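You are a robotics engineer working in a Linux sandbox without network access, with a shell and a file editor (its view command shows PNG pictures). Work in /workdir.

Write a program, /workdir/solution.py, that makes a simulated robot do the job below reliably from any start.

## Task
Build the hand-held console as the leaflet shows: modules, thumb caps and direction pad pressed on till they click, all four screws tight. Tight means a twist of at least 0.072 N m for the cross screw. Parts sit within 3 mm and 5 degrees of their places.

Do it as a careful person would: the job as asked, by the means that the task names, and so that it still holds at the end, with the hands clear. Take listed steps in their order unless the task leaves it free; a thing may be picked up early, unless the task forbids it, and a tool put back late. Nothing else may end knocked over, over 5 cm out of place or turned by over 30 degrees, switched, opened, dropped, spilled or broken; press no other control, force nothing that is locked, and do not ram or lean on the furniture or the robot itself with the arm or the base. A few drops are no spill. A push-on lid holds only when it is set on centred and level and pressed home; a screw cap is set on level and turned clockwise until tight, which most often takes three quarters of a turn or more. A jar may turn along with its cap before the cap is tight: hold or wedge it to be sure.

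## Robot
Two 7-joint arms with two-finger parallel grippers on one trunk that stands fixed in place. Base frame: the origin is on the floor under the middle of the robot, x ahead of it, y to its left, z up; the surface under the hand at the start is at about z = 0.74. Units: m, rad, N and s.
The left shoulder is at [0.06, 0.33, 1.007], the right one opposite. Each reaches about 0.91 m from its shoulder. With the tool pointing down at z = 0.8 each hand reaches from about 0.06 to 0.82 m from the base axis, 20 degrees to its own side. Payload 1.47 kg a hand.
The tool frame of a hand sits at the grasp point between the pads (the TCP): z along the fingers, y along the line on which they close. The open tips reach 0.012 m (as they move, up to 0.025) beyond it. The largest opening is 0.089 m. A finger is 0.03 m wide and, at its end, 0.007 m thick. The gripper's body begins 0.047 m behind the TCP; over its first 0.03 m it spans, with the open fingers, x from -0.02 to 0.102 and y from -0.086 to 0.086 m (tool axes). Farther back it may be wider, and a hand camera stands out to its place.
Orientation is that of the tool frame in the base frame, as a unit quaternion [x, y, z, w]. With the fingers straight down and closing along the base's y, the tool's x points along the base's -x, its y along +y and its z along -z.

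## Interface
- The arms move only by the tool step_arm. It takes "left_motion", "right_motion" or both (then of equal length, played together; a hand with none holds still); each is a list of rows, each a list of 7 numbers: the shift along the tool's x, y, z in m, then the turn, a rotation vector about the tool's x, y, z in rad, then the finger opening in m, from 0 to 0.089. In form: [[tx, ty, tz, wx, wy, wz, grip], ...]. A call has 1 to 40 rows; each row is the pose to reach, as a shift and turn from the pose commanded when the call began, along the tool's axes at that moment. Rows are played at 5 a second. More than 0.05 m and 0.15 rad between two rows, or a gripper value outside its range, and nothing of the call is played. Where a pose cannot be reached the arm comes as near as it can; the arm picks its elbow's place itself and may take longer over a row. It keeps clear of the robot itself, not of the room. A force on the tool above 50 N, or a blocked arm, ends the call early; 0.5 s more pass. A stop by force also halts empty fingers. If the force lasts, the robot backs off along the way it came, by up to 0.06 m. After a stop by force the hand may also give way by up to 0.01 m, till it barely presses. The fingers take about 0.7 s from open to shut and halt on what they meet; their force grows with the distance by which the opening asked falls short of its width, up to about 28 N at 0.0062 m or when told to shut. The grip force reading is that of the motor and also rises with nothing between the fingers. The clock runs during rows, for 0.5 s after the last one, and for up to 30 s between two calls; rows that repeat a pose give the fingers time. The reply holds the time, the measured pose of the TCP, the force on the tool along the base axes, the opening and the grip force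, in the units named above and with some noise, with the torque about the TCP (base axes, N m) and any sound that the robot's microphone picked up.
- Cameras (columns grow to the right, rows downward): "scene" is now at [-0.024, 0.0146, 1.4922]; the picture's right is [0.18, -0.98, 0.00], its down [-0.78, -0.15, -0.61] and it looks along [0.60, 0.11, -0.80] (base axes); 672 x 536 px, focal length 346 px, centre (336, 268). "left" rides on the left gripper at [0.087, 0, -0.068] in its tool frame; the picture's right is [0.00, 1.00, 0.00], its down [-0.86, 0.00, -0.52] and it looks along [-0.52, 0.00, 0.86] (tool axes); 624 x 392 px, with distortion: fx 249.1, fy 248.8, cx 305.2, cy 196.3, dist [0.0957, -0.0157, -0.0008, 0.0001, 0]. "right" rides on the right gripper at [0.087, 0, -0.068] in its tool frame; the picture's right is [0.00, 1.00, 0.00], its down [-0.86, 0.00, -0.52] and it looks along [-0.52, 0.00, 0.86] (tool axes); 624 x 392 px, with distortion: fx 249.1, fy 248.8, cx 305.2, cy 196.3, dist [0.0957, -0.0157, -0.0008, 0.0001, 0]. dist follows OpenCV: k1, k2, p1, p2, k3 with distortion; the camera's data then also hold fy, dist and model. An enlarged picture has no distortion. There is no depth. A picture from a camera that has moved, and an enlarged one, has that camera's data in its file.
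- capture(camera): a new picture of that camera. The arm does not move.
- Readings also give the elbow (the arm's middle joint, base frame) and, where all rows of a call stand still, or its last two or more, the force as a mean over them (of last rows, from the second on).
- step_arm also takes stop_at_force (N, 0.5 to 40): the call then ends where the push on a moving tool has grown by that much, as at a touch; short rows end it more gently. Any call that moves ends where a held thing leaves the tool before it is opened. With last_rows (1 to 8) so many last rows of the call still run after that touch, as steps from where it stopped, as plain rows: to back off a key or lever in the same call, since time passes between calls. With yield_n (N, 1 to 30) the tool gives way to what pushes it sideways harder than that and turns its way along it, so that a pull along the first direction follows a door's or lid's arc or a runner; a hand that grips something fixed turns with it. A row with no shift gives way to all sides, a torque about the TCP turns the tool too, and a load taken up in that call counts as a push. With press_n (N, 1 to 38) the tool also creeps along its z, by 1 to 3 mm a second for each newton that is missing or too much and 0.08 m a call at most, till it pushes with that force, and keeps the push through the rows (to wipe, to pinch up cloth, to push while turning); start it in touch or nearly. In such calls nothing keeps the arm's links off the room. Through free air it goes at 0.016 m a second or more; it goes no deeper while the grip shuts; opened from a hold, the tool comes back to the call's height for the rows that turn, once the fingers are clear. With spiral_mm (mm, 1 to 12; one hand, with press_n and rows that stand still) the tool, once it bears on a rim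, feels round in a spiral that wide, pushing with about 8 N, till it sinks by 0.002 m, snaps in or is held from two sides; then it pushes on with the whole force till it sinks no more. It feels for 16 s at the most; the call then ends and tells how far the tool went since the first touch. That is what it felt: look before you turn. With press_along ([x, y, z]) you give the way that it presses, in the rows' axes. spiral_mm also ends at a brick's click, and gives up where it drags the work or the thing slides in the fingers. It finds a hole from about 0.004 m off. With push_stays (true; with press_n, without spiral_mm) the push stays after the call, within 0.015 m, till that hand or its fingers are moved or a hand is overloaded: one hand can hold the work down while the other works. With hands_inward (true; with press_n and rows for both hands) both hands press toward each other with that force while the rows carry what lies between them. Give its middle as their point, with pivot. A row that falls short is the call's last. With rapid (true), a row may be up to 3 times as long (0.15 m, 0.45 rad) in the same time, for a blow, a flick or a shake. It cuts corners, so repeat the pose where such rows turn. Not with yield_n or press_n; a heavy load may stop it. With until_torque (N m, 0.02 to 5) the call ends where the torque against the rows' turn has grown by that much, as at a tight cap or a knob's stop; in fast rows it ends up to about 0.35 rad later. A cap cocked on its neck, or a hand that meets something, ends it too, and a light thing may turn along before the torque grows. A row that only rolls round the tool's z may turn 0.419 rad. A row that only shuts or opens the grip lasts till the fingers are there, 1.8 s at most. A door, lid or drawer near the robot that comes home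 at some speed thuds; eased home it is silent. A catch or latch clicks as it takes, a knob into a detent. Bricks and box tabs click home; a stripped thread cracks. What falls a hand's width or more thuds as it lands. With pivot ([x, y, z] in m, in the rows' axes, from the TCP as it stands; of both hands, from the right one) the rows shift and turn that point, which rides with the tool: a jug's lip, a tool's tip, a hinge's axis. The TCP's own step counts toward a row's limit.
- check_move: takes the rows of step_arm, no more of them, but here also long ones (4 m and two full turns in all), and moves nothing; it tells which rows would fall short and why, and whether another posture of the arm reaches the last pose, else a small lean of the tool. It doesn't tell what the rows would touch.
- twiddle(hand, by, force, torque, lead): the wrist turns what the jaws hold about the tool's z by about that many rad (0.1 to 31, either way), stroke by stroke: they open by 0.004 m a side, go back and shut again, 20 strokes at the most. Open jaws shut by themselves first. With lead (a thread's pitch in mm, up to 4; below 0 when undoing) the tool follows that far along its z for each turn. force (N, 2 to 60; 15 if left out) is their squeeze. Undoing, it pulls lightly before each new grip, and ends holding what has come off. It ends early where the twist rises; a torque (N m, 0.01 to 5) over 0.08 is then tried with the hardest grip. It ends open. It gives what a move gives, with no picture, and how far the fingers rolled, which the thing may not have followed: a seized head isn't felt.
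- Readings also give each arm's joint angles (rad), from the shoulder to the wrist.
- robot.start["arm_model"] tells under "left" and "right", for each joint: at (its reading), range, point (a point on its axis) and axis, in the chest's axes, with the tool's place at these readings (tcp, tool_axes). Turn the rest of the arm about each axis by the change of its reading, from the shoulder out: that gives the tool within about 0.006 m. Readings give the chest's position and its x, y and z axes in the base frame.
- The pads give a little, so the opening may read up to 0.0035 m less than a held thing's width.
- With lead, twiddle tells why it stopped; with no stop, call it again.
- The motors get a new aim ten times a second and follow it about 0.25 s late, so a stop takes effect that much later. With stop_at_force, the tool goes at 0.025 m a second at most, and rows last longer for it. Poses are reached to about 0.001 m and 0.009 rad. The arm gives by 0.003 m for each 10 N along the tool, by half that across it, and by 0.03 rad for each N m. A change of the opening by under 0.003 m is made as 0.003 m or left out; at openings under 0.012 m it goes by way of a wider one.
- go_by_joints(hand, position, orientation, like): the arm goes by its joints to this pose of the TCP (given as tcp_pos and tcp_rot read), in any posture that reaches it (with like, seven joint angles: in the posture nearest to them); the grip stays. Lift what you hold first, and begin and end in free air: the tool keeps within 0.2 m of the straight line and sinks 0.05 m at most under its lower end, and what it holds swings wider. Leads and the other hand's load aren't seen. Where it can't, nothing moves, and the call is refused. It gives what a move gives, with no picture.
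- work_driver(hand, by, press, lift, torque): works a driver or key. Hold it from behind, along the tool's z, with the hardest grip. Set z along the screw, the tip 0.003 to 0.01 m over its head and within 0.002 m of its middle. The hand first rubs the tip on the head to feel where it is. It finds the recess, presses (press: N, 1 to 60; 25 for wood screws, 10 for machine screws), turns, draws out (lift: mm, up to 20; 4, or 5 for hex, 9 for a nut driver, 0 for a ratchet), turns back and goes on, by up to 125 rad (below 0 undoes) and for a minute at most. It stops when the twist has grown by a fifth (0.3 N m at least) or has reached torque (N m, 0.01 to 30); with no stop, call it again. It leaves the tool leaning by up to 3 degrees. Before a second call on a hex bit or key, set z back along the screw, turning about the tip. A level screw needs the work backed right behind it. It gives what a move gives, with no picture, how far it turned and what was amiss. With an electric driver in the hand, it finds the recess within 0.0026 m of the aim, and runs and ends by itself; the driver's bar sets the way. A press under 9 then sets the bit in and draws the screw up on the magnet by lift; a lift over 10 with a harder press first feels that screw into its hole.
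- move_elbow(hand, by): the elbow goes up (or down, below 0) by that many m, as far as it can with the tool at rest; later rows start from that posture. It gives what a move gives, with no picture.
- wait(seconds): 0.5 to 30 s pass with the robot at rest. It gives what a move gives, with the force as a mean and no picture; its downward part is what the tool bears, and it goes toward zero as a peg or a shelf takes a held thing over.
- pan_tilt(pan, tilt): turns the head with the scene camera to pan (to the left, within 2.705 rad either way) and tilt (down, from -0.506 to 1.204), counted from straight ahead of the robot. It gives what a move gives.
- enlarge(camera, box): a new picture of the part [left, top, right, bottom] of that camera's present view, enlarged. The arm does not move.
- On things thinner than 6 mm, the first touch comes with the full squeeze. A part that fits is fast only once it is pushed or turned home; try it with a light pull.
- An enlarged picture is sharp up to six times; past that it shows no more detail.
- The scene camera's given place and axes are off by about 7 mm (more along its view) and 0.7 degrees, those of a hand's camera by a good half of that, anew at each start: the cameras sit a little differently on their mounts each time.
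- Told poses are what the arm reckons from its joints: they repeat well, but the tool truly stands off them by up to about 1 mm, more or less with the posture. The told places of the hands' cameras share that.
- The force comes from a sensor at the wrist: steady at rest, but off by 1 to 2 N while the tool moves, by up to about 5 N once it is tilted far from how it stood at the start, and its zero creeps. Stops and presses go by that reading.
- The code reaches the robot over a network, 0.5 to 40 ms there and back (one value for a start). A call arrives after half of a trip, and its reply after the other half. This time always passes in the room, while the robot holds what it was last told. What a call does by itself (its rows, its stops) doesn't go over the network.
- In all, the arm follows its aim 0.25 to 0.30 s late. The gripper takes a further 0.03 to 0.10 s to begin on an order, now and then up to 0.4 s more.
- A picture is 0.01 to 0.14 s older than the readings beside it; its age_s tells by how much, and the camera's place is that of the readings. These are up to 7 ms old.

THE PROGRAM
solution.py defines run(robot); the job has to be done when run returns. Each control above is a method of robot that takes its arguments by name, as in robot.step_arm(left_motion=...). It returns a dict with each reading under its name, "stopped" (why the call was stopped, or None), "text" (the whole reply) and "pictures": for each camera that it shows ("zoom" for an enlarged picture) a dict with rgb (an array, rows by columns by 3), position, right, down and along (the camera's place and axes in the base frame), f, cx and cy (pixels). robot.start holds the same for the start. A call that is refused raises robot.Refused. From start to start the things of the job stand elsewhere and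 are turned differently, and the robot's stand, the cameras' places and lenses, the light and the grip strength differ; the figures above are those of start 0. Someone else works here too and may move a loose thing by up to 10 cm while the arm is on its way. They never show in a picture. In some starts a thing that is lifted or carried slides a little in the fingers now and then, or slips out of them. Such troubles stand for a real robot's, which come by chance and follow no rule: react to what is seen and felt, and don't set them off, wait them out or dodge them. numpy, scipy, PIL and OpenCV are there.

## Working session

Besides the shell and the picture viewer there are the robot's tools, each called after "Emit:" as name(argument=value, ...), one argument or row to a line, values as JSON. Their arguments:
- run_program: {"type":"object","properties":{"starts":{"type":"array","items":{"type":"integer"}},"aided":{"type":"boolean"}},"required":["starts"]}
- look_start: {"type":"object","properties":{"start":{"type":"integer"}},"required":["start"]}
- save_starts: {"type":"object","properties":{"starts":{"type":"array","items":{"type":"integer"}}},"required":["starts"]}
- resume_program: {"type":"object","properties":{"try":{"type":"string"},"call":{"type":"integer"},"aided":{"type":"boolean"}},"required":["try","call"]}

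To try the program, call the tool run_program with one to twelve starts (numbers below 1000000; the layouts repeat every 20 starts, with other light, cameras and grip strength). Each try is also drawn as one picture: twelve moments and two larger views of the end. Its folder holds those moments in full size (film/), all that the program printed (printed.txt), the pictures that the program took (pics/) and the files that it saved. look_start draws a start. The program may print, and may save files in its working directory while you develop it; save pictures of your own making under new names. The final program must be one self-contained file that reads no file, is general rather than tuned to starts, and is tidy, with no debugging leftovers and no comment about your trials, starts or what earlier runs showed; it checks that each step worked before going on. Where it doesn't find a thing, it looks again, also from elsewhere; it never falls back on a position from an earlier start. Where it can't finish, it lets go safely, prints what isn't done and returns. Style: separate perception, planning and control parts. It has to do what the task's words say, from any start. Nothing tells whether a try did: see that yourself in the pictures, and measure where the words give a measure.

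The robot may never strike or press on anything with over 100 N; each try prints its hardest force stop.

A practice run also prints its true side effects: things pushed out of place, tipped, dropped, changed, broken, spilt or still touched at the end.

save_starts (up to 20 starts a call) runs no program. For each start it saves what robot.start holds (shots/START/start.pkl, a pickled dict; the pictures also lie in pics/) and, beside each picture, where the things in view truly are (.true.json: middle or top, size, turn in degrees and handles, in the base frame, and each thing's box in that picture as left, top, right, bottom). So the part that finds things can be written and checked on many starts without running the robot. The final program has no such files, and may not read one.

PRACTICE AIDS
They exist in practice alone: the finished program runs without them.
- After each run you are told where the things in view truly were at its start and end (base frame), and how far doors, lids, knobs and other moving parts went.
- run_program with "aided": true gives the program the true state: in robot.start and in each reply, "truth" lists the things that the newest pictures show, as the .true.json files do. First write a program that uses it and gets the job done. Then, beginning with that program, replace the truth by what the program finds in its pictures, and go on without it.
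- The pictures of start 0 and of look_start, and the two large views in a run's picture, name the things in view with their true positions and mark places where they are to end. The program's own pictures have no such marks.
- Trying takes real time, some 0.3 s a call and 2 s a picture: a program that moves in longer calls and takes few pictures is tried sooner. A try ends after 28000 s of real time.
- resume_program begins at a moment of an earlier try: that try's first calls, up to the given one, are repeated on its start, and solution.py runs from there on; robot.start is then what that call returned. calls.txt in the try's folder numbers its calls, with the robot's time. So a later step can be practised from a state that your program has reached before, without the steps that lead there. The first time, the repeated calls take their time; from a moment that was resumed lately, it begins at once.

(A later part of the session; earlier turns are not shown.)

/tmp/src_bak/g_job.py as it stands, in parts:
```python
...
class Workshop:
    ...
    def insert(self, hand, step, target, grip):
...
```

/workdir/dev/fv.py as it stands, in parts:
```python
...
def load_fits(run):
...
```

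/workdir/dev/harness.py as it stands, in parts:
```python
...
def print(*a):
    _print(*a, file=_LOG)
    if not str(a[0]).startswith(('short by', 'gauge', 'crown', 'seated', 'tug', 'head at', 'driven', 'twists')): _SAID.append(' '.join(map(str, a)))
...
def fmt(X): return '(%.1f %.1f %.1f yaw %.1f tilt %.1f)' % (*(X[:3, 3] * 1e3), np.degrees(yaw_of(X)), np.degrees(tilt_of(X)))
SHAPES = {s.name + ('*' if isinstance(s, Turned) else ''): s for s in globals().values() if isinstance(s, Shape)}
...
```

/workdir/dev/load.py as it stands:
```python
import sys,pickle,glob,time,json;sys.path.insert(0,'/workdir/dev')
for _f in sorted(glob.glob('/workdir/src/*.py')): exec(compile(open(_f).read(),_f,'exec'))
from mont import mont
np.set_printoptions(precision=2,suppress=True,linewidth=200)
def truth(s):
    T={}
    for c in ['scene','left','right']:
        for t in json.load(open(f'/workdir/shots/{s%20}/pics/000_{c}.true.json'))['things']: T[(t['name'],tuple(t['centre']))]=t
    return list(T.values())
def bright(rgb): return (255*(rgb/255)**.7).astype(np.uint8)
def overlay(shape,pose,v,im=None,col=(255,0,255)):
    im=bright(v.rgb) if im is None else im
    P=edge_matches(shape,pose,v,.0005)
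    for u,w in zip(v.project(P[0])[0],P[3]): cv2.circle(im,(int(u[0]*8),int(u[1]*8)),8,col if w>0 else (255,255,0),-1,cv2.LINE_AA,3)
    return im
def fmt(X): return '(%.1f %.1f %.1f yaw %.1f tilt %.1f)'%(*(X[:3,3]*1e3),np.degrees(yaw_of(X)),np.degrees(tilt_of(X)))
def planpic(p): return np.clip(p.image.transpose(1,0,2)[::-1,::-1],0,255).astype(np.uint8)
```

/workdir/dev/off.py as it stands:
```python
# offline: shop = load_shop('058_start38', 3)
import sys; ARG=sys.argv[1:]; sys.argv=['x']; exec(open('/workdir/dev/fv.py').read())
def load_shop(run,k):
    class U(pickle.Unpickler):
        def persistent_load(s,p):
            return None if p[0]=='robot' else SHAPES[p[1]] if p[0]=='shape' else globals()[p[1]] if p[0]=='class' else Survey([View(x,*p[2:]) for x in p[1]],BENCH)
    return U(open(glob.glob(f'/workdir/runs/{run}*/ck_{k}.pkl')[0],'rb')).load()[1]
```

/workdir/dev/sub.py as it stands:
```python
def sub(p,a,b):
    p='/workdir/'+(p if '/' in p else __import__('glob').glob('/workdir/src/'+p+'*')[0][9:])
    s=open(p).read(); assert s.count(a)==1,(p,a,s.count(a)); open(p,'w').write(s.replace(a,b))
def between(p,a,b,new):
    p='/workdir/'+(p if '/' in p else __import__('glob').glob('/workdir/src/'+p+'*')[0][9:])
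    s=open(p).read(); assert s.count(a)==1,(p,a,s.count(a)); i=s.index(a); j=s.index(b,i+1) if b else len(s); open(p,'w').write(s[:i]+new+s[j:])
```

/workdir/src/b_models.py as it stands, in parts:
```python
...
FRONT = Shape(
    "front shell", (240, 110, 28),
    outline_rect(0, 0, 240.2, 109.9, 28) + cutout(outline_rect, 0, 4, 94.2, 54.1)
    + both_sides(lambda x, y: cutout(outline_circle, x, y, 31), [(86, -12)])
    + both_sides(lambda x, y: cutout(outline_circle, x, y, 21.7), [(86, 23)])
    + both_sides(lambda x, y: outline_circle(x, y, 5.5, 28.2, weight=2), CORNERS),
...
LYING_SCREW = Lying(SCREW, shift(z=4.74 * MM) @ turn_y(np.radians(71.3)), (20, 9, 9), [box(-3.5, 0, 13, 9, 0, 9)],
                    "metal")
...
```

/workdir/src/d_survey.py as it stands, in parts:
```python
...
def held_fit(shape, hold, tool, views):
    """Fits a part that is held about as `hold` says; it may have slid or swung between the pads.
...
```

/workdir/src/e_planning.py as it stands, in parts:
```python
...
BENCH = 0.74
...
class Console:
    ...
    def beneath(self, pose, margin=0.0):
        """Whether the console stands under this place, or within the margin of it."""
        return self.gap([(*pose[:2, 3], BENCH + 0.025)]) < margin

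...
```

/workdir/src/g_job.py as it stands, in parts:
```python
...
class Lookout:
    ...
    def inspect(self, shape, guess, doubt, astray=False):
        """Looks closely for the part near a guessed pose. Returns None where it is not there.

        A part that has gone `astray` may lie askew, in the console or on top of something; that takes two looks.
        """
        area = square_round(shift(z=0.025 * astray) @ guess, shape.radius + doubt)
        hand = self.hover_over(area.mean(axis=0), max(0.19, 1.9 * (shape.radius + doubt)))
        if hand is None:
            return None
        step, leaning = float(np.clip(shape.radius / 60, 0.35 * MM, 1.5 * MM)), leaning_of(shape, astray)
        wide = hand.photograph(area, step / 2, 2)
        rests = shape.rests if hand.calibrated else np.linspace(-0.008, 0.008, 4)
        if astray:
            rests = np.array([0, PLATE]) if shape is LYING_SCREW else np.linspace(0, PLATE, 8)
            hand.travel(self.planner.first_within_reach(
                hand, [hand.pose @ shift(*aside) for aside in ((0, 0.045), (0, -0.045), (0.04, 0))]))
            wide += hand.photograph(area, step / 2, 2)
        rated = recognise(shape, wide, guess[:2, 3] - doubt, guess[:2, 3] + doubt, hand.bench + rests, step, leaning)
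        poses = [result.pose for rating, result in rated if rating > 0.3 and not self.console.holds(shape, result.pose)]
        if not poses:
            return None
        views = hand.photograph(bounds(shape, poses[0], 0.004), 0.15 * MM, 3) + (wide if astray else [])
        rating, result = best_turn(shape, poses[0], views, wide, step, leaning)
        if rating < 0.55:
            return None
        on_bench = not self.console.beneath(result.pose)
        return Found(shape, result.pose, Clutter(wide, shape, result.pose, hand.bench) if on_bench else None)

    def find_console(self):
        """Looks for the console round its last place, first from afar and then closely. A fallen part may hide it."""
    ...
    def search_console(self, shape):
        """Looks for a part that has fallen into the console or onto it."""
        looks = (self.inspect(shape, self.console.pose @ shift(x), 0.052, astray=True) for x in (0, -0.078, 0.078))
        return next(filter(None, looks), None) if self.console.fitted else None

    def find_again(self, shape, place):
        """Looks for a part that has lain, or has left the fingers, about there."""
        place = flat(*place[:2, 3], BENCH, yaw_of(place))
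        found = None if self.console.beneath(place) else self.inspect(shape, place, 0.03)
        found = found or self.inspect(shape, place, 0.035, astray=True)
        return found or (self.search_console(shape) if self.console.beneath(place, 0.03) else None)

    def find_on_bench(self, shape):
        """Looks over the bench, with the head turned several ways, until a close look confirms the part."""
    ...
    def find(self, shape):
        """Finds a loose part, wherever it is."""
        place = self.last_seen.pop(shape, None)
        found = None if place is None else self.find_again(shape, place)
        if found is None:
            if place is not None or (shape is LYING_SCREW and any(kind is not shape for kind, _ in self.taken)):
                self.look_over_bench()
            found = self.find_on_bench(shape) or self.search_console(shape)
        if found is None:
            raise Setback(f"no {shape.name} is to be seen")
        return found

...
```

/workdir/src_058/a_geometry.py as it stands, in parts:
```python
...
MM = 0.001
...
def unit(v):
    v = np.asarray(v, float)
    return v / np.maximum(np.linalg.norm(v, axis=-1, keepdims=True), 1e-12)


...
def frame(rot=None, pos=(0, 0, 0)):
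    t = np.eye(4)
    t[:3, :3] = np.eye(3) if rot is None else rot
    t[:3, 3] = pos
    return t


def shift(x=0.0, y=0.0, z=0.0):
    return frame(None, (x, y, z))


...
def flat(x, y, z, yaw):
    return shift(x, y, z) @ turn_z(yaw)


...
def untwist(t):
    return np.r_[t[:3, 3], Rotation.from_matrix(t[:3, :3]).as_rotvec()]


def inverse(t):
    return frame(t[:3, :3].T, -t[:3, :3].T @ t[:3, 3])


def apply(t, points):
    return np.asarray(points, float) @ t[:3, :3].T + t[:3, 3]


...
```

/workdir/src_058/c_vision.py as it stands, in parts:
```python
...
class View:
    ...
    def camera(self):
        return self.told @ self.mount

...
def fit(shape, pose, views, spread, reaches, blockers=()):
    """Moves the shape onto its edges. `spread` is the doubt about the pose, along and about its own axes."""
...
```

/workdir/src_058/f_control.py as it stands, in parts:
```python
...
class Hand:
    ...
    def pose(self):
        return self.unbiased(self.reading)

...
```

```bash
cd /workdir && python3 - <<'E'
import sys; sys.path.insert(0,'dev')
from sub import *
sub('g_','''    def find_again(self, shape, place):''','''    def search_behind_console(self, shape):
        """Looks along the strip of bench that the console hides from the head camera."""
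        if not self.console.fitted:
            return None
        centre = self.console.pose[:3, 3]
        rim = [(x, y, 0) for x in (-0.13, -0.065, 0, 0.065, 0.13) for y in (-0.08, 0.08)]
        rim += [(x, y, 0) for x in (-0.145, 0.145) for y in (-0.03, 0.03)]
        sight = unit((centre - self.survey.plan.eye) * [1, 1, 0])
        looks = (self.inspect(shape, flat(*point[:2], BENCH, 0), 0.04) for point in apply(self.console.pose, rim)
                 if self.console.beneath(frame(None, point - 0.05 * sight), 0.012))
        return next(filter(None, looks), None)

    def find_again(self, shape, place):''')
sub('g_','''            found = self.find_on_bench(shape) or self.search_console(shape)''','''            found = self.find_on_bench(shape) or self.search_behind_console(shape) or self.search_console(shape)''')
sub('g_','''        if rating < 0.55:
            return None
        on_bench = not self.console.beneath(result.pose)
''','''        on_bench = not self.console.beneath(result.pose)
        if rating < (0.75 if shape is LYING_SCREW and not on_bench else 0.55):
            return None
''')
E
for s in 34 39 21 35 47 49; do echo "== $s"; ./sm 058_start$s | grep '!' | cut -c1-330; done
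```

```text
== 34
223:T 3 battery;sb 0.23;seat 0.5 0.54 2.6 0.83;278:!the battery does not sit in its place;seat 0.24 -0.39 2.37 0.83;seat -0.45 0.66 -0.86 0.91;ck 279
== 39
526:T 8 front shell;sb 11.35;sb 10.35;sb 9.75;tug 1.799;sb 20.46;sb 18.96;sb 18.76;tug 3.699;seat -2.04 -1.29 -0.69 0.27;609:!the front shell does not sit in its place;seat -0.49 1.58 2.94 0.35;sb 3.03;seat -0.35 0.26 0.24 0.79;ck 601
1186:T 16 tighten;head 7.2;driven False 7.0 [ -6. -0.57 178.55];1227:!the screw is not driven home;head 7.2;driven True 3.7 [-10.04 0.01 184.13];1296:!the screw is not driven home;head 2.4;driven True 0.9 [-10.87 0.27 186.55];ck 1215
== 21
849:T 13 tighten;887:!the screwdriver is not where the other hand holds it out;head 7.9;driven True 0.6 [ -0.96 0.97 179.74];ck 864
== 35
833:T 12 screw;862:!the screw is no longer where it was;g 0.315;sb 0.07;seat 0.27 -0.02 -0.26 0.93;ck 849
== 47
761:T 10 screw;779:!the screw is no longer where it was;g -0.59;sb -0.45;seat 1.26 -0.08 1.53 0.87;ck 791
1105:T 14 tighten;head 7.0;driven True 3.8 [ 0.85 0.38 184.92];1165:!the screw is not driven home;head 1.9;driven True 0.8 [ -0.5 0.37 187.49];ck 1100
1371:T 18 direction pad;1439:!the direction pad slipped out of the fingers;sb 0.43;seat -0.09 -0.37 -0.49 0.99;ck 1359
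== 49
98:T 1 speaker;119:!the speaker is no longer where it was;sb 0.37;seat -0.28 0.06 -0.15 0.9;ck 181
384:T 5 amplifier module;sb -0.32;453:crown 2.793881353121863;456:!the amplifier module does not click home;499:!the console is no longer where it was;554:!the console is no longer where it was;608:!the console is no longer where it was;625:!the hand met something on its way down;
```

```bash
cd /workdir && ./ln 058_start39 540 640 190 | grep -v "go_b"
```

```text
 #454 t531 step l 2x[0 48.] p [550.9 353.9 824.] F [0. -0.5 -0.2] M [80. 0. 0.] w48.0 g0 
 track front shell [455, 456] (544.1 415.8 740.2 yaw 59.5) q0.99 s352 moved [-0.15 -0.42 0.79 0.74 -0.07 0.82]
 #457 t532 step l 1x[-0.01 -0.01 -5.55 0. 0. 0. 48.] p [551. 354. 829.] F [-0.1 -0.6 0.] M [90. -10. 10.] w48.0 g0 
 #458 t533 step l 2x[49.88 0.56 -0.05 -2.06 2.4 0.1 48.] p [577. 396.3 828.9] F [0.1 -1. 0.2] M [160. 20. 10.] w48.0 g0 
 #459 t534 step l 3x[-0.02 -0.08 24.25 0.52 -0.27 -0.69 48.] sf5 p [576.4 396.3 805.1] F [-0.2 -0.6 0.] M [100. -30. 0.] w48.0 g0 
 settle_fit front shell [455, 456, 460, 461] (544.2 415.7 740.2 yaw 59.5 tilt 0.1) q0.96 s587 moved [-0.06 -0.07 0.03 0.51 -0.84 -0.94]
 settle_fit front shell [460, 461] (544.2 415.5 740.3 yaw 59.5 tilt 0.1) q0.94 s239 moved [-0.13 -0.08 0.08 -0.98 2.55 1.02]
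 #462 t537 step l 13x[0.35 0.14 18.5 -0.15 -1.32 0.96 48.] sf3.5 p [576.8 396.6 787.2] F [0.1 -0.8 0.2] M [120. 20. 10.] w48.0 g0 
 #463 t540 step l 7x[0 24.] p [577.3 396.7 786.6] F [-0.2 -0.5 0.] M [170. -190. 10.] w31.9 g24 
 #464 t541 step l 3x[0.01 -0. -6. 0. 0. 0. 24.] sf8 p [576.8 396.5 792.3] F [-0.2 -0.7 -1.4] M [90. -60. 0.] w31.9 g24 
 #465 t542 step l 5x[0.1 -0.07 -60.45 0. 0. 0. 24.] p [576.8 396.6 853.4] F [0.2 -0.5 -1.3] M [60. -10. 10.] w31.9 g23 
> offer left front shell (0.0 0.0 14.0 yaw 0.0) [593s]
 held_fit front shell [468, 469] (275.9 -8.1 808.1 yaw -85.8 tilt 2.3) q0.62 s139 moved [2.29 0.32 -0.79 -26.53 -15.13 -6.58]
 track back shell [470, 471, 472] (378.3 0.6 739.5 yaw -85.7 tilt 0.3) q0.85 s61 moved [-0.26 0.94 0.37 2.89 3.71 3.56]
 #473 t548 step l 4x[-1.93 -100.67 4.16 34.17 16.84 4.57 24.] p [339. -0.7 851.8] F [0. -0.7 -0.8] M [110. 30. 10.] w31.9 g24 
 #474 t550 step l 3x[-0.71 1.05 22.37 -1.17 -1.09 1.75 24.] sf5 p [337.6 -0. 829.4] F [-0.7 -0.9 -1.] M [140. 100. 80.] w31.9 g23 
 held_fit front shell [475, 476] (375.8 1.5 783.4 yaw -85.2 tilt 2.4) q0.82 s207 moved [0.26 -0.16 -1.17 -41.72 -11.05 -14.32]
 settle_fit back shell [470, 471, 472, 477, 478] (378.3 0.4 739.6 yaw -85.7 tilt 0.3) q0.89 s64 moved [0.16 -0.06 0.09 -0.46 0.42 0.42]
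> lower left front shell (339.2 -0.5 797.8 yaw -86.9 tilt 175.5) [605s]
 #479 t551 step l 2x[0 24.] p [337.9 0.1 829.5] F [-0.6 -0.7 -1.] M [150. 110. 90.] w31.9 g24 
 #480 t552 step l 2x[0.19 0.11 2.63 42.2 11.34 9.02 24.] sf6 p [338.2 -0.3 826.6] F [-0.2 -0.8 -1.3] M [120. 10. 10.] w31.9 g24 
 #481 t559 step l 40x[-0.52 1.79 23.78 0. 0. 0. 24.] sf3.0 p [338.2 -0.6 808.8] F [0.2 -1.5 0.] M [200. 30. 40.] w31.9 g23 STOP34
 #482 t560 step l 2x[0 24.] p [338. -0.5 809.3] F [0. -0.9 0.1] M [200. 20. 0.] w31.9 g23 
short by 11.35
 #483 t562 step l 14x[-0.11 0.64 8.32 0. 0. 0. 24.] sf3.0 p [337.9 -0.6 808.] F [0. -1.2 -0.7] M [250. 20. 0.] w31.9 g23 STOP5
 #484 t562 step l 2x[0 24.] p [338. -0.6 808.3] F [0.6 -1.1 0.7] M [310. 40. -190.] w31.9 g23 
short by 10.35
 #485 t564 step l 13x[-0.12 0.57 7.32 0. 0. 0. 24.] sf3.0 p [338. -0.8 807.7] F [0.2 -1.9 0.4] M [400. 20. 30.] w31.9 g23 STOP5
 #486 t565 step l 2x[0 24.] p [338. -0.8 807.7] F [0. -1.3 0.4] M [350. 20. -10.] w31.9 g23 
short by 9.75
 #487 t566 step l 1x[0.03 -0.17 -2.19 0. 0. 0. 24.] p [337.6 -0. 809.1] F [0.3 -1.2 -2.8] M [10. 80. -10.] w31.9 g24 
 #488 t566 step l 2x[0 24.] p [337.6 -0. 809.4] F [-0.4 -0.4 -2.6] M [0. 100. 30.] w31.9 g24 
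tug 1.7999999999999998
> offer left front shell (0.0 0.0 14.0 yaw 0.0) [620s]
 #489 t568 step l 3x[0.8 -3.16 -41.69 0. 0. 0. 24.] p [337.4 -0.4 851.7] F [0.1 -0.6 -1.2] M [90. 60. 10.] w31.9 g23 
 #490 t569 step l 4x[0.25 99.04 -7.11 -0.93 1.45 -0.24 24.] p [238. -5.9 851.] F [-0.3 -0.8 -1.2] M [130. 40. 10.] w31.9 g23 
 held_fit front shell [491, 492] (278.3 -5.0 806.1 yaw -85.7 tilt 0.5) q0.77 s185 moved [-0.07 0.11 0.55 6.76 -1.96 -0.03]
 track back shell [493, 494, 495] (380.3 1.6 739.8 yaw -86.7 tilt 0.3) q0.85 s65 moved [-1.05 2.16 0.22 -2.07 3.91 -17.86]
 #496 t571 step l 4x[-1.63 -102.06 6.54 -10.74 3.57 19.93 24.] p [341.3 1.4 852.4] F [-0.1 -0.6 -1.2] M [100. 30. 20.] w31.9 g23 
 #497 t573 step l 3x[-0.7 1.62 22.01 -0.89 0.62 0.16 24.] sf5 p [340.4 1.1 831.3] F [0.1 -0.7 2.] M [440. 130. 30.] w31.9 g24 
 held_fit front shell [498, 499] (380.4 2.2 785.9 yaw -87.0 tilt 0.7) q0.79 s191 moved [-0.19 -0.32 0.22 -2.43 -1.36 3.51]
 settle_fit back shell [493, 494, 495, 500, 501] (380.5 1.5 739.7 yaw -86.7 tilt 0.3) q0.91 s85 moved [0.08 0.13 -0.13 0.59 1.04 1.31]
> lower left front shell (341.4 1.0 798.8 yaw -87.7 tilt 175.9) [632s]
 #502 t574 step l 2x[0 24.] p [340.4 1.3 831.3] F [0.4 -1.5 2.3] M [430. 110. 0.] w31.9 g24 
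 #503 t575 step l 2x[0.64 0.35 2.88 1.22 1.3 -5.66 24.] sf6 p [340.7 1.1 830.3] F [-0.6 1.1 6.1] M [430. 170. 0.] w31.9 g24 
 #504 t576 step l 2x[0.44 0.62 2.84 2.4 5.84 -5.03 24.] sf6 p [340.5 -1. 827.3] F [1.1 -2.2 3.1] M [340. 20. -90.] w31.9 g24 
 #505 t577 step l 2x[-1.59 0.14 -0.19 1.12 -3.89 0.94 24.] sf6 p [339.5 1.7 825.8] F [-0.4 -1.5 2.2] M [230. 90. -10.] w31.9 g23 
 #506 t578 step l 2x[1.18 -0.84 -1.55 -3.23 0.36 3.58 24.] sf6 p [340.3 0.8 826.6] F [-0.2 -0.6 -1.] M [90. 90. -30.] w31.9 g24 
 #507 t581 step l 40x[-0.63 1.6 23.43 0. 0. 0. 24.] sf3.0 p [339.9 0.3 819.5] F [0.3 -1.6 0.3] M [160. 70. -30.] w31.9 g23 STOP16
 #508 t582 step l 2x[0 24.] p [339.9 0.2 819.4] F [0.1 -1.2 0.] M [170. 70. -20.] w31.9 g23 
short by 20.46
 #509 t584 step l 30x[-0.47 1.22 17.42 0. 0. 0. 24.] sf3.0 p [340.2 0.4 817.9] F [0.1 -0.9 -0.5] M [50. 30. 30.] w31.9 g24 STOP6
 #510 t585 step l 2x[0 24.] p [340.1 0.2 817.9] F [0.2 -0.8 -0.6] M [80. 40. 30.] w31.9 g24 
short by 18.96
 #511 t586 step l 27x[-0.5 1.09 15.92 0. 0. 0. 24.] sf3.0 p [340.1 0.1 817.7] F [0.2 -0.7 -0.1] M [60. 30. 50.] w31.9 g23 STOP4
 #512 t587 step l 2x[0 24.] p [340.1 0.1 817.7] F [0.2 -0.7 -0.1] M [90. 50. 60.] w31.9 g24 
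short by 18.76
 #513 t588 step l 1x[0.07 -0.15 -2.19 0. 0. 0. 24.] p [340.5 0.3 819.4] F [-0.5 -0.8 -1.4] M [90. 100. -60.] w31.9 g24 
 #514 t589 step l 2x[0 24.] p [340.7 0.3 819.4] F [-0.6 -0.9 -1.3] M [90. 80. -60.] w31.9 g23 
tug 3.6999999999999997
 #515 t590 step l 4x[-0.07 0.15 2.19 0. 0. 0. 24.] p [340.3 0.2 817.7] F [-0.6 -0.6 -0.3] M [110. 30. 40.] w31.9 g24 
 #516 t591 step l 2x[0 38.5] p [340.3 0.2 817.7] F [0. -0.7 0.] M [110. 0. 10.] w38.5 g0 
 #517 t592 step l 5x[0. 0. -12. 0. 0. 0. 38.5] p [339.6 0.6 829.9] F [0.1 -0.5 -0.2] M [80. 0. 0.] w38.5 g0 
 #518 t593 step l 1x[0.41 -1.13 -15.25 -0.34 -0.38 -0.7 89.] p [339.4 1.2 844.8] F [0.3 -0.6 -0.2] M [80. 30. 10.] w88.9 g0 
 #521 t594 step l 3x[-70.3 -0.01 0.17 0.81 0.04 -0. 89.] p [336.4 70.7 842.8] F [0.3 -0.8 -0.1] M [110. 30. 10.] w88.9 g0 
 seated_fit front shell [519, 520, 522, 523] (379.1 3.4 753.0 yaw -87.1 tilt 0.6) q0.27 s258 moved [-2.04 -1.29 -0.69 0.33 -15.5 -7.92]
seated front shell [-2.04 -1.29 -0.69 0.33 -15.5 -7.92] 0.27
setback: the front shell does not sit in its place
> take_stock [657s]
> clear_hands [657s]
 #524 t597 step l 2x[0 89.] p [336.4 70.8 842.7] F [0.2 -0.7 0.] M [110. 40. 10.] w88.9 g0 
 #525 t598 step l 5x[0. 0. -12. 0. 0. 0. 89.] p [336.2 71.3 855.3] F [0. -0.6 -0.2] M [90. -20. 10.] w88.9 g0 
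> look_over_bench [659s]
 #528 t603 pan_ r [-1.2 -0.34 0.01 2.28 0. 1.2 0.01] {'pan': 0.1, 'tilt': 0.88} p [201.1 -678.8 1001.5] F [0. 0.1 -0.9] M [-20. 10. 10.] w0.0 g18 
 head [-5.72 1.99 -10.14 1.26 -15.1 4.66] 9
> find_console [668s]
 #542 t614 step r 2x[0 89.] p [345.1 -7.2 905.5] F [-0.5 -0.2 -1.1] M [30. -110. 10.] w88.9 g0 
 track back shell [543, 544] (391.4 -12.1 738.9 yaw -87.0 tilt 0.7) q0.20 s115 moved [8.27 -9.39 -0.8 -3.67 10.97 14.38]
 #545 t615 step r 1x[-17.71 -4.49 -7.42 16.09 0.05 -35.53 89.] p [325. -3.7 906.3] F [-0.7 0. -0.9] M [10. -130. -10.] w88.9 g0 
 track back shell [546, 547] (390.9 21.2 741.0 yaw -88.0 tilt 0.6) q0.20 s110 moved [-19. 11.51 1.38 -9.21 -3.1 -24.09]
 #548 t616 step r 1x[-11. -7.04 -3.87 9.25 -0.46 -28.17 89.] p [313. 1.9 906.1] F [-0.4 0.3 -1.3] M [-20. -100. -10.] w88.9 g0 
 track back shell [549] (374.3 -14.2 739.5 yaw -85.3 tilt 0.5) q0.20 s56 moved [23.39 5.96 -0.19 1.91 8.35 63.34]
> install front shell [678s]
> recheck_seat front shell [678s]
 #550 t617 step r 1x[2.72 7.18 24.2 -11.41 0.75 27.46 89.] p [324.5 -3.7 884.3] F [-0.7 0.1 -1.3] M [-10. -150. -10.] w88.9 g0 
 #551 t617 step r 1x[4.99 0.26 -14.25 4.1 -1.55 1.37 89.] p [324.5 -3.9 899.1] F [-0.4 -0.1 -1.3] M [10. -120. 0.] w88.9 g0 
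 #554 t619 step r 3x[-70.2 0.17 -0.25 -0.31 -2.04 0.97 89.] p [259.7 -9.8 873.8] F [-0.4 0.1 -1.2] M [10. -120. -10.] w88.9 g0 
 seated_fit front shell [552, 553, 555, 556] (382.0 2.0 756.6 yaw -86.7 tilt 2.9) q0.35 s426 moved [-0.49 1.58 2.94 -7.28 45.76 -0.85]
seated front shell [-0.49 1.58 2.94 -7.28 45.76 -0.85] 0.35
> bring front shell [683s]
> fetch front shell [683s]
> find front shell [683s]
> find_again front shell (380.5 1.0 772.4 yaw -86.5 tilt 0.1) [683s]
```

```bash
cd /workdir && python3 dev/fv.py 058_start39 471 477 494 500 519 552; ./ln 058_start39 640 700 190 | grep -v "^ #"
```

```text
> find_again front shell (380.5 1.0 772.4 yaw -86.5 tilt 0.1) [683s]
> inspect front shell (380.5 1.0 740.0 yaw -86.5) [683s]
 recognise front shell [558, 559, 561, 562] (382.3 4.2 765.5 yaw -86.5 tilt 5.8) q0.91 s1278 rating 0.91 moved 
 best_turn front shell [563, 564, 558, 559, 561, 562] (382.2 4.3 765.5 yaw -86.4 tilt 5.7) q0.65 s1207 rating 0.65 moved [-0.1 -0.07 0.02 -0.28 -1.95 0.31]
> pick front shell way 2.17 right w32 slant 0.00 to (380.5 1.5 753.7 yaw -86.7 tilt 0.3) [703s]
 settle_fit front shell [567, 568] (381.6 4.6 765.7 yaw -86.4 tilt 6.0) q0.93 s332 moved [-0.31 -0.58 0.1 -4.98 5.8 0.3]
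 settle_fit front shell [567, 568, 570, 571] (381.6 4.7 765.9 yaw -86.5 tilt 6.0) q0.89 s566 moved [-0.16 0.03 0.19 -1.58 0.36 -1.15]
 settle_fit front shell [570, 571] (381.8 4.8 766.0 yaw -86.4 tilt 6.0) q0.94 s263 moved [-0.06 0.2 0.07 -0.87 0.16 2.25]
> offer right front shell (0.0 0.0 14.0 yaw 0.0) [713s]
 held_fit front shell [578, 579] (481.2 7.0 810.2 yaw -87.0 tilt 0.3) q0.95 s218 moved [0.13 0.5 -0.31 -3.42 -3.52 3.91]
 track back shell [580, 581] (382.8 4.8 739.6 yaw -86.8 tilt 0.1) q0.89 s66 moved [-3.11 2.49 -0.05 1.72 1.7 -2.4]
 held_fit front shell [584, 585] (382.7 4.8 784.3 yaw -86.9 tilt 0.1) q0.93 s216 moved [-0.15 0.12 -0.18 4.31 0.78 -0.25]
 settle_fit back shell [580, 581, 586, 587] (382.8 4.8 739.6 yaw -86.8 tilt 0.2) q0.88 s66 moved [0.02 -0. 0. 0.16 0.25 -0.15]
> lower right front shell (343.1 1.9 799.6 yaw 93.2 tilt 179.6) [721s]
short by 3.03
 seated_fit front shell [597, 598, 600, 601] (383.0 5.1 753.8 yaw -87.1 tilt 0.2) q0.79 s749 moved [-0.35 0.26 0.24 -4.84 1.12 -4.99]
seated front shell [-0.35 0.26 0.24 -4.84 1.12 -4.99] 0.79
CHECKPOINT 8 call 601
TASK 9 fit the screw
> install screw [734s]
> bring screw [734s]
> fetch screw [734s]
> find screw [734s]
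> look_over_bench [734s]
 head [-5.72 1.99 -10.14 1.26 -15.1 4.66] 9
> find_on_bench screw [742s]
> candidates screw [742s]
> inspect screw (663.6 46.0 740.0 yaw 0.0) [742s]
 recognise screw [616, 617] (662.7 45.5 739.9 yaw -118.8) q0.92 s82 rating 0.92 moved 
 best_turn screw [618] (662.7 45.5 739.8 yaw -118.7) q0.80 s35 rating 0.80 moved [0. -0.01 -0.12 0. 0. 2.86]
> to_seat way 1.25 left w9 slant 0.00 to (327.2 110.1 786.4 yaw -146.7 tilt 71.2)
> pick screw way 1.25 left w9 slant 0.00 to (327.2 110.1 786.4 yaw -146.7 tilt 71.2) [746s]
```

View /workdir/pics/m.png

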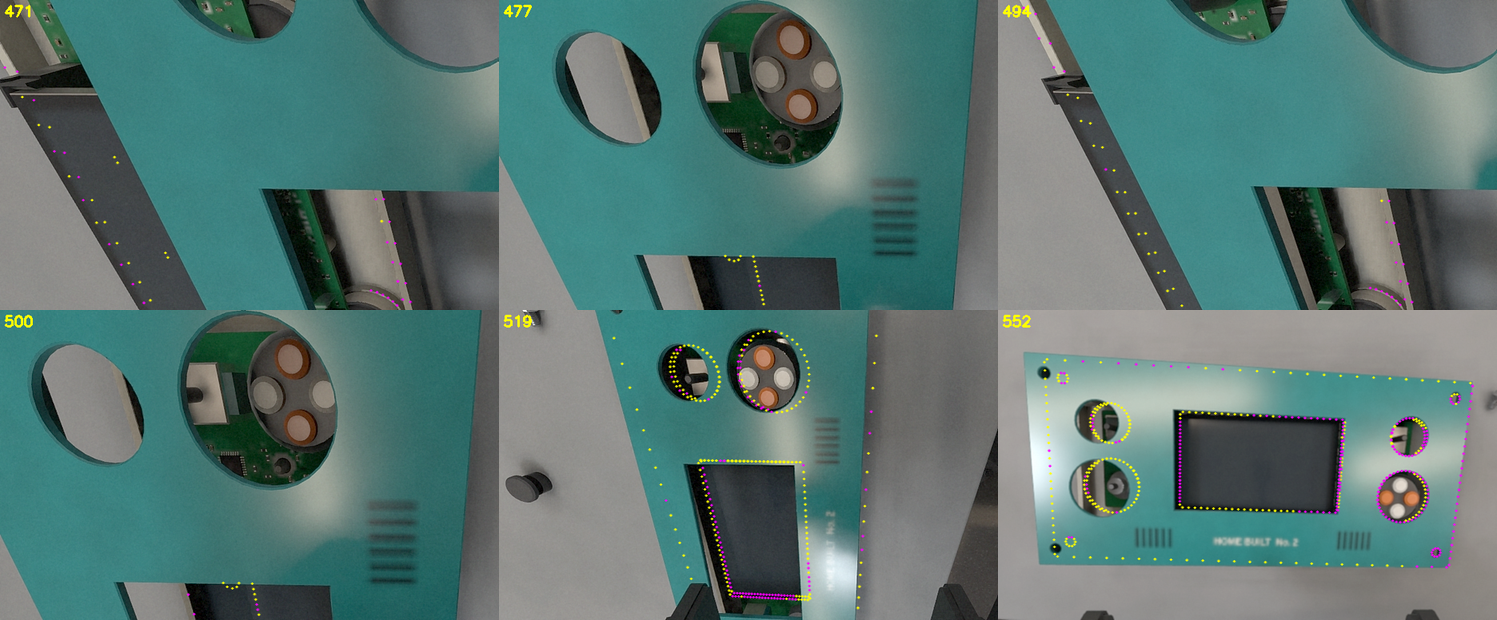

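```bash
cd /workdir && for d in runs/05[2-8]_*; do r=$(basename $d); ./sm $r | grep "T 8 " | cut -d' ' -f5- | cut -c1-100 | sed "s/^/$r /"; grep -A22 "> offer .* front shell" $d/log.txt | grep "held_fit front" | sed 's/.*moved//; s/  */ /g' | head -2 | tr '\n' ' ' ; grep -q "offer .* front shell" $d/log.txt && echo; done
```

```text
052_start23 2.46;seat -0.2 0.63 0.12 0.94;ck 459
 [ 0.54 -0.2 0.2 7.22 -2.01 0.66]  [-0.02 -0.26 -0.44 -8.15 -1.86 0.03] 
052_start26 2.71;seat -0.01 0.45 0.08 0.96;ck 681
 [ 0.65 -0.3 -0.16 -0.28 -1.55 -0.96]  [-0.24 0.14 0.03 0.71 2.49 -3.03] 
052_start28 25.34;sb 3.04;seat -0.75 -0.53 1.35 0.86;ck 544
 [ 0.35 -0.22 0.13 -3.01 -4.14 3.23]  [-0.2 0.31 -0.14 3.07 2.16 -3.73] 
052_start31 3.08;seat 0.24 0.52 0.27 0.96;ck 571
 [ 0.57 -0.05 0.43 -2.93 -4.29 3.66]  [-0.16 0.05 -0.02 0.68 1.46 -1.39] 
052_start32 2.8;seat 0.12 -0.28 -0.24 0.96;ck 680
 [-0.3 0.15 0.16 -1.99 -2.95 -1.76]  [-0.21 0.18 -0.14 2.58 2.08 -2.5 ] 
058_start21 3.27;seat 0.25 0.12 0.78 0.76;ck 495
 [ 0.19 0.69 0.27 8. -3.03 -5.7 ]  [-0.14 -0.28 -0.3 -6.51 -0.15 2.26] 
058_start34 2.84;seat 0.31 -0.18 0.31 0.86;ck 524
 [-0.12 -0.07 0.01 6.98 1.18 1.15]  [-0.05 -0.36 -0.53 -9.44 0.28 1.05] 
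058_start35 3.01;seat 0.02 -0.53 0. 0.92;ck 561
 [ 0. -0.18 0.3 -5.93 -1.6 1.1 ]  [-0.22 0.31 -0.48 7.04 1.9 -3.37] 
058_start36 3.13;seat -0.17 -0.17 0.58 0.79;ck 632
 [ 0.49 -0.22 0.17 4.17 -4.63 -1.74]  [-0.26 -0.26 -0.25 -6.04 2.75 3.88] 
058_start39 11.35;sb 10.35;sb 9.75;tug 1.799;sb 20.46;sb 18.96;sb 18.76;tug 3.699;seat -2.04 -1.29 -0.69 0.27;60
 [ 2.29 0.32 -0.79 -26.53 -15.13 -6.58]  [ 0.26 -0.16 -1.17 -41.72 -11.05 -14.32] 
058_start47 3.08;seat -0.01 0.05 0.56 0.92;ck 623
 [-0.14 -0.02 0.11 1.09 2.24 0.86]  [ 0. -0.1 -0.16 -3.22 -0.16 0.72] 
```

```bash
cd /workdir && cat > /tmp/t2.py <<'E'
exec(open('/workdir/dev/off.py').read())
F,views=load_fits('058_start39')
H=[e for e in F if e[0]=='held_fit' and e[1]=='front shell']
hold0=H[0][3]
for e in H[:4]:
    V=views(e); tool=V[0].covers[0][1]
    pose=e[2]
    print([v.n for v in V],'was',fmt(pose),untwist(inverse(tool)@pose@inverse(hold0))*1e3)
    for k in range(3):
        r=fit(FRONT,pose,V,[.003,.003,.003,.06,.06,.05],np.array([4,2.5,1.5,.8,.5,.3])*MM)
        pose=r.pose
        print('   ',fmt(pose),'q%.2f'%r.quality,untwist(inverse(tool)@pose@inverse(hold0))*1e3, 'sd',np.sqrt(np.diag(r.covariance))*1e3)
E
python3 /tmp/t2.py; python3 dev/fv.py 058_start39 468 469 475 476 498 499
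```

```text
[468, 469] was (275.9 -8.1 808.1 yaw -85.8 tilt 2.3) [  2.29   0.32  -0.79 -26.53 -15.13  -6.58]
    (276.6 -6.6 804.0 yaw -86.0 tilt 1.9) q0.93 [  0.15  -0.45   3.36 -25.58  -3.26  -1.82] sd [0.09 0.09 0.11 2.55 1.37 1.12]
    (276.6 -6.6 804.0 yaw -86.0 tilt 1.9) q0.94 [  0.13  -0.46   3.38 -25.41  -3.31  -1.79] sd [0.09 0.1  0.11 2.61 1.41 1.14]
    (276.6 -6.6 804.0 yaw -86.0 tilt 1.9) q0.94 [  0.13  -0.46   3.38 -25.29  -3.38  -1.76] sd [0.09 0.1  0.11 2.63 1.41 1.14]
[475, 476] was (375.8 1.5 783.4 yaw -85.2 tilt 2.4) [  2.57   0.1   -1.95 -68.33 -26.13 -20.73]
    (378.4 2.2 779.9 yaw -86.3 tilt 0.4) q0.94 [  0.15  -0.49   3.01 -29.97  -3.04  -0.77] sd [0.09 0.12 0.15 3.25 1.71 1.41]
    (378.4 2.2 779.8 yaw -86.3 tilt 0.5) q0.95 [  0.12  -0.42   3.2  -27.42  -2.16  -0.79] sd [0.09 0.1  0.11 2.76 1.45 1.16]
    (378.4 2.2 779.8 yaw -86.3 tilt 0.5) q0.95 [  0.12  -0.42   3.2  -27.41  -2.14  -0.76] sd [0.09 0.1  0.11 2.75 1.45 1.15]
[491, 492] was (278.3 -5.0 806.1 yaw -85.7 tilt 0.5) [  2.51   0.22  -1.39 -61.55 -28.02 -20.92]
    (280.9 -4.5 802.9 yaw -86.9 tilt 2.7) q0.94 [  0.2   -0.4    3.24 -26.27  -5.01  -1.22] sd [0.09 0.09 0.1  2.49 1.26 1.07]
    (280.9 -4.5 802.9 yaw -86.9 tilt 2.7) q0.94 [  0.19  -0.4    3.26 -26.07  -5.06  -1.18] sd [0.09 0.09 0.1  2.53 1.29 1.09]
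    (280.9 -4.5 802.9 yaw -86.9 tilt 2.7) q0.94 [  0.19  -0.4    3.26 -26.07  -5.07  -1.19] sd [0.09 0.09 0.1  2.53 1.29 1.09]
[498, 499] was (380.4 2.2 785.9 yaw -87.0 tilt 0.7) [  2.31  -0.09  -1.17 -63.92 -29.51 -17.42]
    (382.7 2.6 783.0 yaw -88.0 tilt 1.8) q0.90 [  0.27  -0.56   3.03 -30.95  -8.82  -0.31] sd [0.09 0.12 0.15 3.24 1.73 1.35]
    (382.8 2.6 782.9 yaw -88.0 tilt 2.0) q0.95 [  0.2   -0.51   3.27 -28.03  -7.46   0.05] sd [0.09 0.09 0.11 2.64 1.3  1.11]
    (382.8 2.6 782.9 yaw -88.0 tilt 2.0) q0.95 [  0.21  -0.5    3.27 -28.03  -7.47   0.04] sd [0.09 0.09 0.11 2.65 1.3  1.11]
```

View /workdir/pics/m.png

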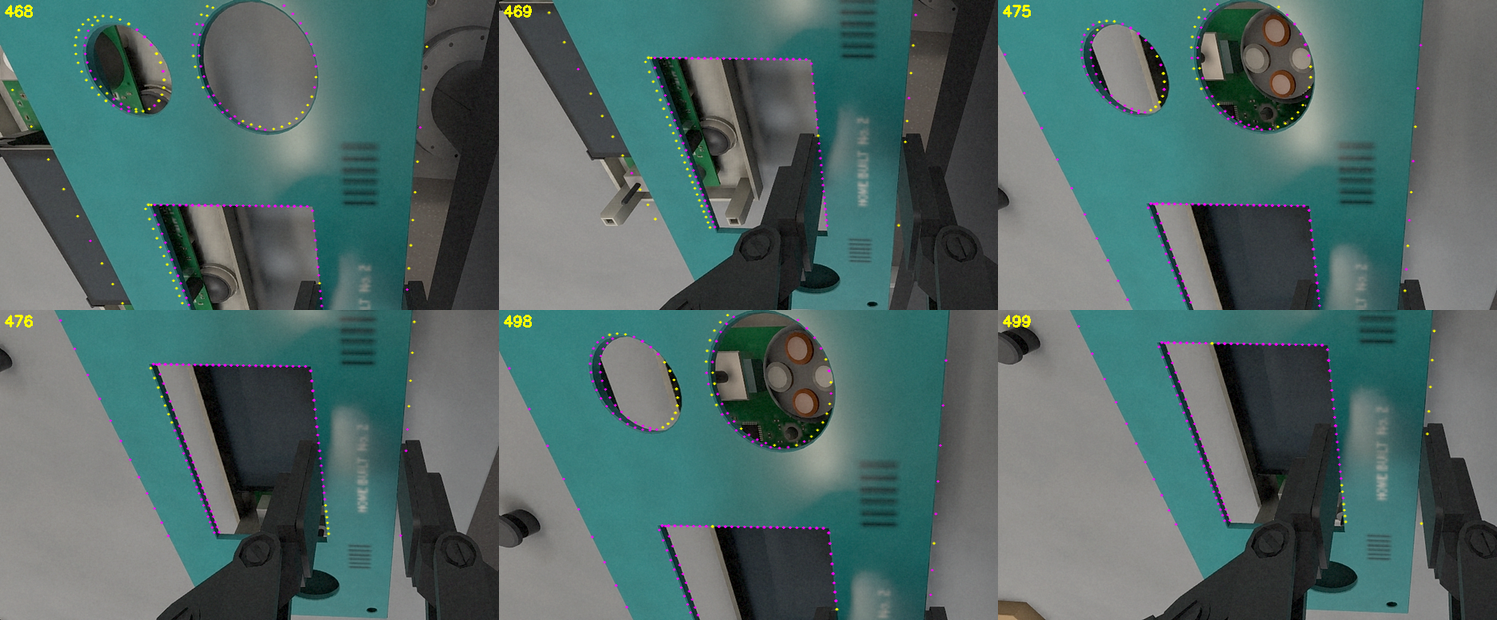

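```bash
cd /workdir && cat > /tmp/t3.py <<'E'
exec(open('/workdir/dev/off.py').read())
for run in ARG:
  F,views=load_fits(run)
  for e in F:
    if e[0]!='held_fit': continue
    sh=SHAPES[e[1]]; V=views(e); tool=V[0].covers[0][1]; hold=e[3]
    if sh is LYING_SCREW: continue
    b,own=sh.body,sh.own
    swing=1e-4 if b.period==0 else .05
    q0=fit(b,e[2]@own,V,[1e-5]*6,np.array([.3])*MM).quality
    pose=e[2]@own
    for k in range(2):
        r=fit(b,pose,V,[.003,.003,.003,.06,.06,swing],np.array([4,2.5,1.5,.8,.5,.3])*MM); pose=r.pose
    m0=untwist(inverse(tool)@e[2]@inverse(hold))*1e3
    m1=untwist(inverse(tool)@pose@inverse(own)@inverse(hold))*1e3
    if r.quality>q0+.04 or np.linalg.norm(m0[:3])>2 or q0<.6: print(run[4:],sh.name[:9],V[0].n,'q%.2f'%q0,m0.round(1),'| q%.2f'%r.quality,m1.round(1))
E
(python3 /tmp/t3.py 058_start39 058_start36 058_start47 058_start49 058_start20 058_start33 > /tmp/o1 2>&1 &  python3 /tmp/t3.py 058_start21 058_start22 058_start34 058_start35 058_start37 058_start38 >/tmp/o2 2>&1; wait); cat /tmp/o1 /tmp/o2 | sed 's/  */ /g'
```

```text
start39 front she 468 q0.62 [ 2.3 0.3 -0.8 -26.5 -15.1 -6.6] | q0.94 [ 0.1 -0.5 3.4 -25.4 -3.3 -1.8]
start39 front she 475 q0.82 [ 0.3 -0.2 -1.2 -41.7 -11.1 -14.3] | q0.95 [-2.2 -0.8 4. -0.9 13.1 5.6]
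start39 front she 491 q0.77 [-0.1 0.1 0.6 6.8 -2. -0. ] | q0.94 [-2.3 -0.6 5.3 42.2 21.3 19.4]
start39 front she 498 q0.79 [-0.2 -0.3 0.2 -2.4 -1.4 3.5] | q0.95 [-2.3 -0.8 4.7 33.4 20.8 20.8]
start39 screwdriv 1237 q0.73 [ 2.1 0.1 -0.3 -2.3 78.8 -7.5] | q0.69 [ 2.2 0.1 -0.1 -2.4 84.4 -7.9]
start39 thumb cap 1317 q0.74 [-0.6 0.3 0.2 -1.2 9.7 0.1] | q0.88 [ 3.9 0.2 -0.1 -2. -123.7 -0.5]
start39 thumb cap 1322 q0.87 [ 4.4 -0.2 -0.2 -7.2 -132.2 -0.4] | q0.79 [ 4.7 -0.2 -0.5 -7.3 -128.9 -0.4]
start39 thumb cap 1364 q0.78 [ 0.1 -0. -0.1 -0.8 1.6 0. ] | q0.90 [ 4.8 0.2 -0.9 6.4 -120.2 -0.5]
start36 back shel 65 q0.70 [ 1. -0.3 -1. -25.1 2.5 -4. ] | q0.75 [ 0.3 -0.3 0.3 -14.6 1. -3.1]
start36 amplifier 418 q0.92 [ -2.8 0. -0.2 -1.5 -12.6 7.1] | q0.66 [ -0.1 0.1 -1.9 18.3 -38.1 22.1]
start47 battery 244 q0.56 [ -0.7 2.1 1.4 58. 221.5 50.7] | q0.61 [ -3.2 1.4 4.9 72.4 266.8 67.6]
start47 screwdriv 1226 q0.55 [-0.6 0.6 -1.1 -1.4 34.8 -9.7] | q0.47 [ 1.4 0.5 -3. -1.1 92.8 6.9]
start47 direction 1270 q0.81 [-0.1 0.5 0. 11.7 0.3 10.9] | q0.88 [-0.9 0.7 1. 18.4 -8. 14.3]
start47 thumb cap 1385 q0.90 [-0.1 0.1 0.1 3.5 5.2 -0. ] | q0.97 [ 4.1 0. -0.6 -0.4 -111.5 -0.3]
start47 thumb cap 1390 q0.74 [-0. 0.1 -0. 3.9 0.3 -0. ] | q0.85 [ 4.4 -0. -0.9 -1.8 -115.4 -0.7]
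start47 thumb cap 1426 q0.87 [-0.5 0.3 0.1 3.1 7.1 -0. ] | q0.93 [ 4. 0. -0.6 -4.9 -111.8 0.4]
start49 amplifier 466 q0.82 [ 0.1 0. -0.2 7.1 -0. 10.3] | q0.88 [ 0.4 0.3 -0.5 34.6 -0.1 32.9]
start33 back shel 61 q0.72 [ 0.8 -0.7 -1.5 -39.7 -2.3 -0.1] | q0.79 [ -0. -0.5 0.5 -21.4 -0.9 0.8]
start21 screwdriv 1041 q0.73 [ 0.6 0.2 -1.9 -0.7 46.6 -4.2] | q0.76 [ 1.2 0.2 -2.2 -0.7 46.9 -4.3]
start21 thumb cap 1129 q0.85 [ 5. -0.2 -1.1 -9.8 -111.1 -0.4] | q0.85 [ 4.9 -0.3 -0.9 -14.3 -118.8 -0.7]
start21 thumb cap 1177 q0.79 [-0.2 0.6 0.1 8.2 -1.2 -0. ] | q0.87 [ 4.1 0.6 0.2 6.9 -134.1 -0.7]
start34 screwdriv 1035 q0.70 [ 0.7 -0.5 -1.2 -0. 41.9 0.4] | q0.78 [ 0.7 -0.6 -1. -0.1 62. -0.6]
start34 thumb cap 1114 q0.82 [-0.4 -0. 0.1 0.5 -1.1 0. ] | q0.91 [ 4. -0.2 -0.6 -6.2 -117.9 0.3]
start34 thumb cap 1161 q0.87 [-0.3 0.3 0.2 14.1 9. 0.1] | q1.00 [ 4. 0.4 -0.4 19. -111. -1.3]
start35 screwdriv 1129 q0.70 [ 1.2 0.3 -3.8 -0.9 73.7 -3.1] | q0.70 [ 1.4 0.3 -3.9 -0.9 74.3 -3.1]
start35 thumb cap 1204 q0.76 [-0.1 0.1 -0. -3.3 -0.7 0. ] | q0.93 [ 4.5 0. -0.7 -4.9 -120.2 0.8]
start35 thumb cap 1209 q0.77 [ 0.1 -0.1 -0.1 -1.7 1.7 -0. ] | q0.89 [ 4.8 -0.1 -1. -0.8 -115.2 0.9]
start35 thumb cap 1247 q0.90 [-0.4 0.1 0.1 0.6 -2.2 0. ] | q0.97 [ 4. 0.1 -0.3 2.3 -130.1 0.1]
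```

```bash
cd /workdir && cat > /tmp/t2.py <<'E'
exec(open('/workdir/dev/off.py').read())
F,views=load_fits('058_start39')
e=[e for e in F if e[0]=='held_fit' and e[1]=='front shell'][0]
V=views(e); tool=V[0].covers[0][1]; hold=e[3]
for z in (0,3):
  for depth,lean,R in ((1.5,.06,[2.5,1.5,.8,.5,.3]),(3,.06,[2.5,1.5,.8,.5,.3]),(3,.06,[4,2.5,1.5,.8,.5,.3]),(3,.06,[4,3,2,1.2,.8,.5,.3])):
    r=fit(FRONT,tool@shift(z=z*MM)@hold,V,[.002,.002,depth*MM,lean,lean,.05],np.array(R)*MM)
    print(z,depth,R,'q%.2f'%r.quality,untwist(inverse(tool)@r.pose@inverse(hold))*1e3)
print(fmt(tool)); r=held_fit(FRONT,hold,tool,V); print(r.quality)
E
python3 /tmp/t2.py
```

```text
0 1.5 [2.5, 1.5, 0.8, 0.5, 0.3] q0.66 [ 0.78 -0.27  2.63 -0.16 -2.4   3.58]
0 3 [2.5, 1.5, 0.8, 0.5, 0.3] q0.71 [ 0.86  0.24  3.08 10.71 -4.56  0.35]
0 3 [4, 2.5, 1.5, 0.8, 0.5, 0.3] q0.66 [ 0.73  0.44  3.45 17.61 -7.16  0.26]
0 3 [4, 3, 2, 1.2, 0.8, 0.5, 0.3] q0.66 [ 0.73  0.43  3.45 17.49 -7.16  0.3 ]
3 1.5 [2.5, 1.5, 0.8, 0.5, 0.3] q0.66 [ 0.73  0.44  3.48 17.83 -7.32  0.4 ]
3 3 [2.5, 1.5, 0.8, 0.5, 0.3] q0.68 [ 0.74  0.41  3.44 16.93 -7.03  0.39]
3 3 [4, 2.5, 1.5, 0.8, 0.5, 0.3] q0.94 [  0.13  -0.46   3.39 -25.22  -3.41  -1.75]
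3 3 [4, 3, 2, 1.2, 0.8, 0.5, 0.3] q0.94 [  0.14  -0.46   3.39 -25.2   -3.4   -1.76]
(238.6 -9.8 854.9 yaw -86.1 tilt 179.6)
0.6168080041143629
```

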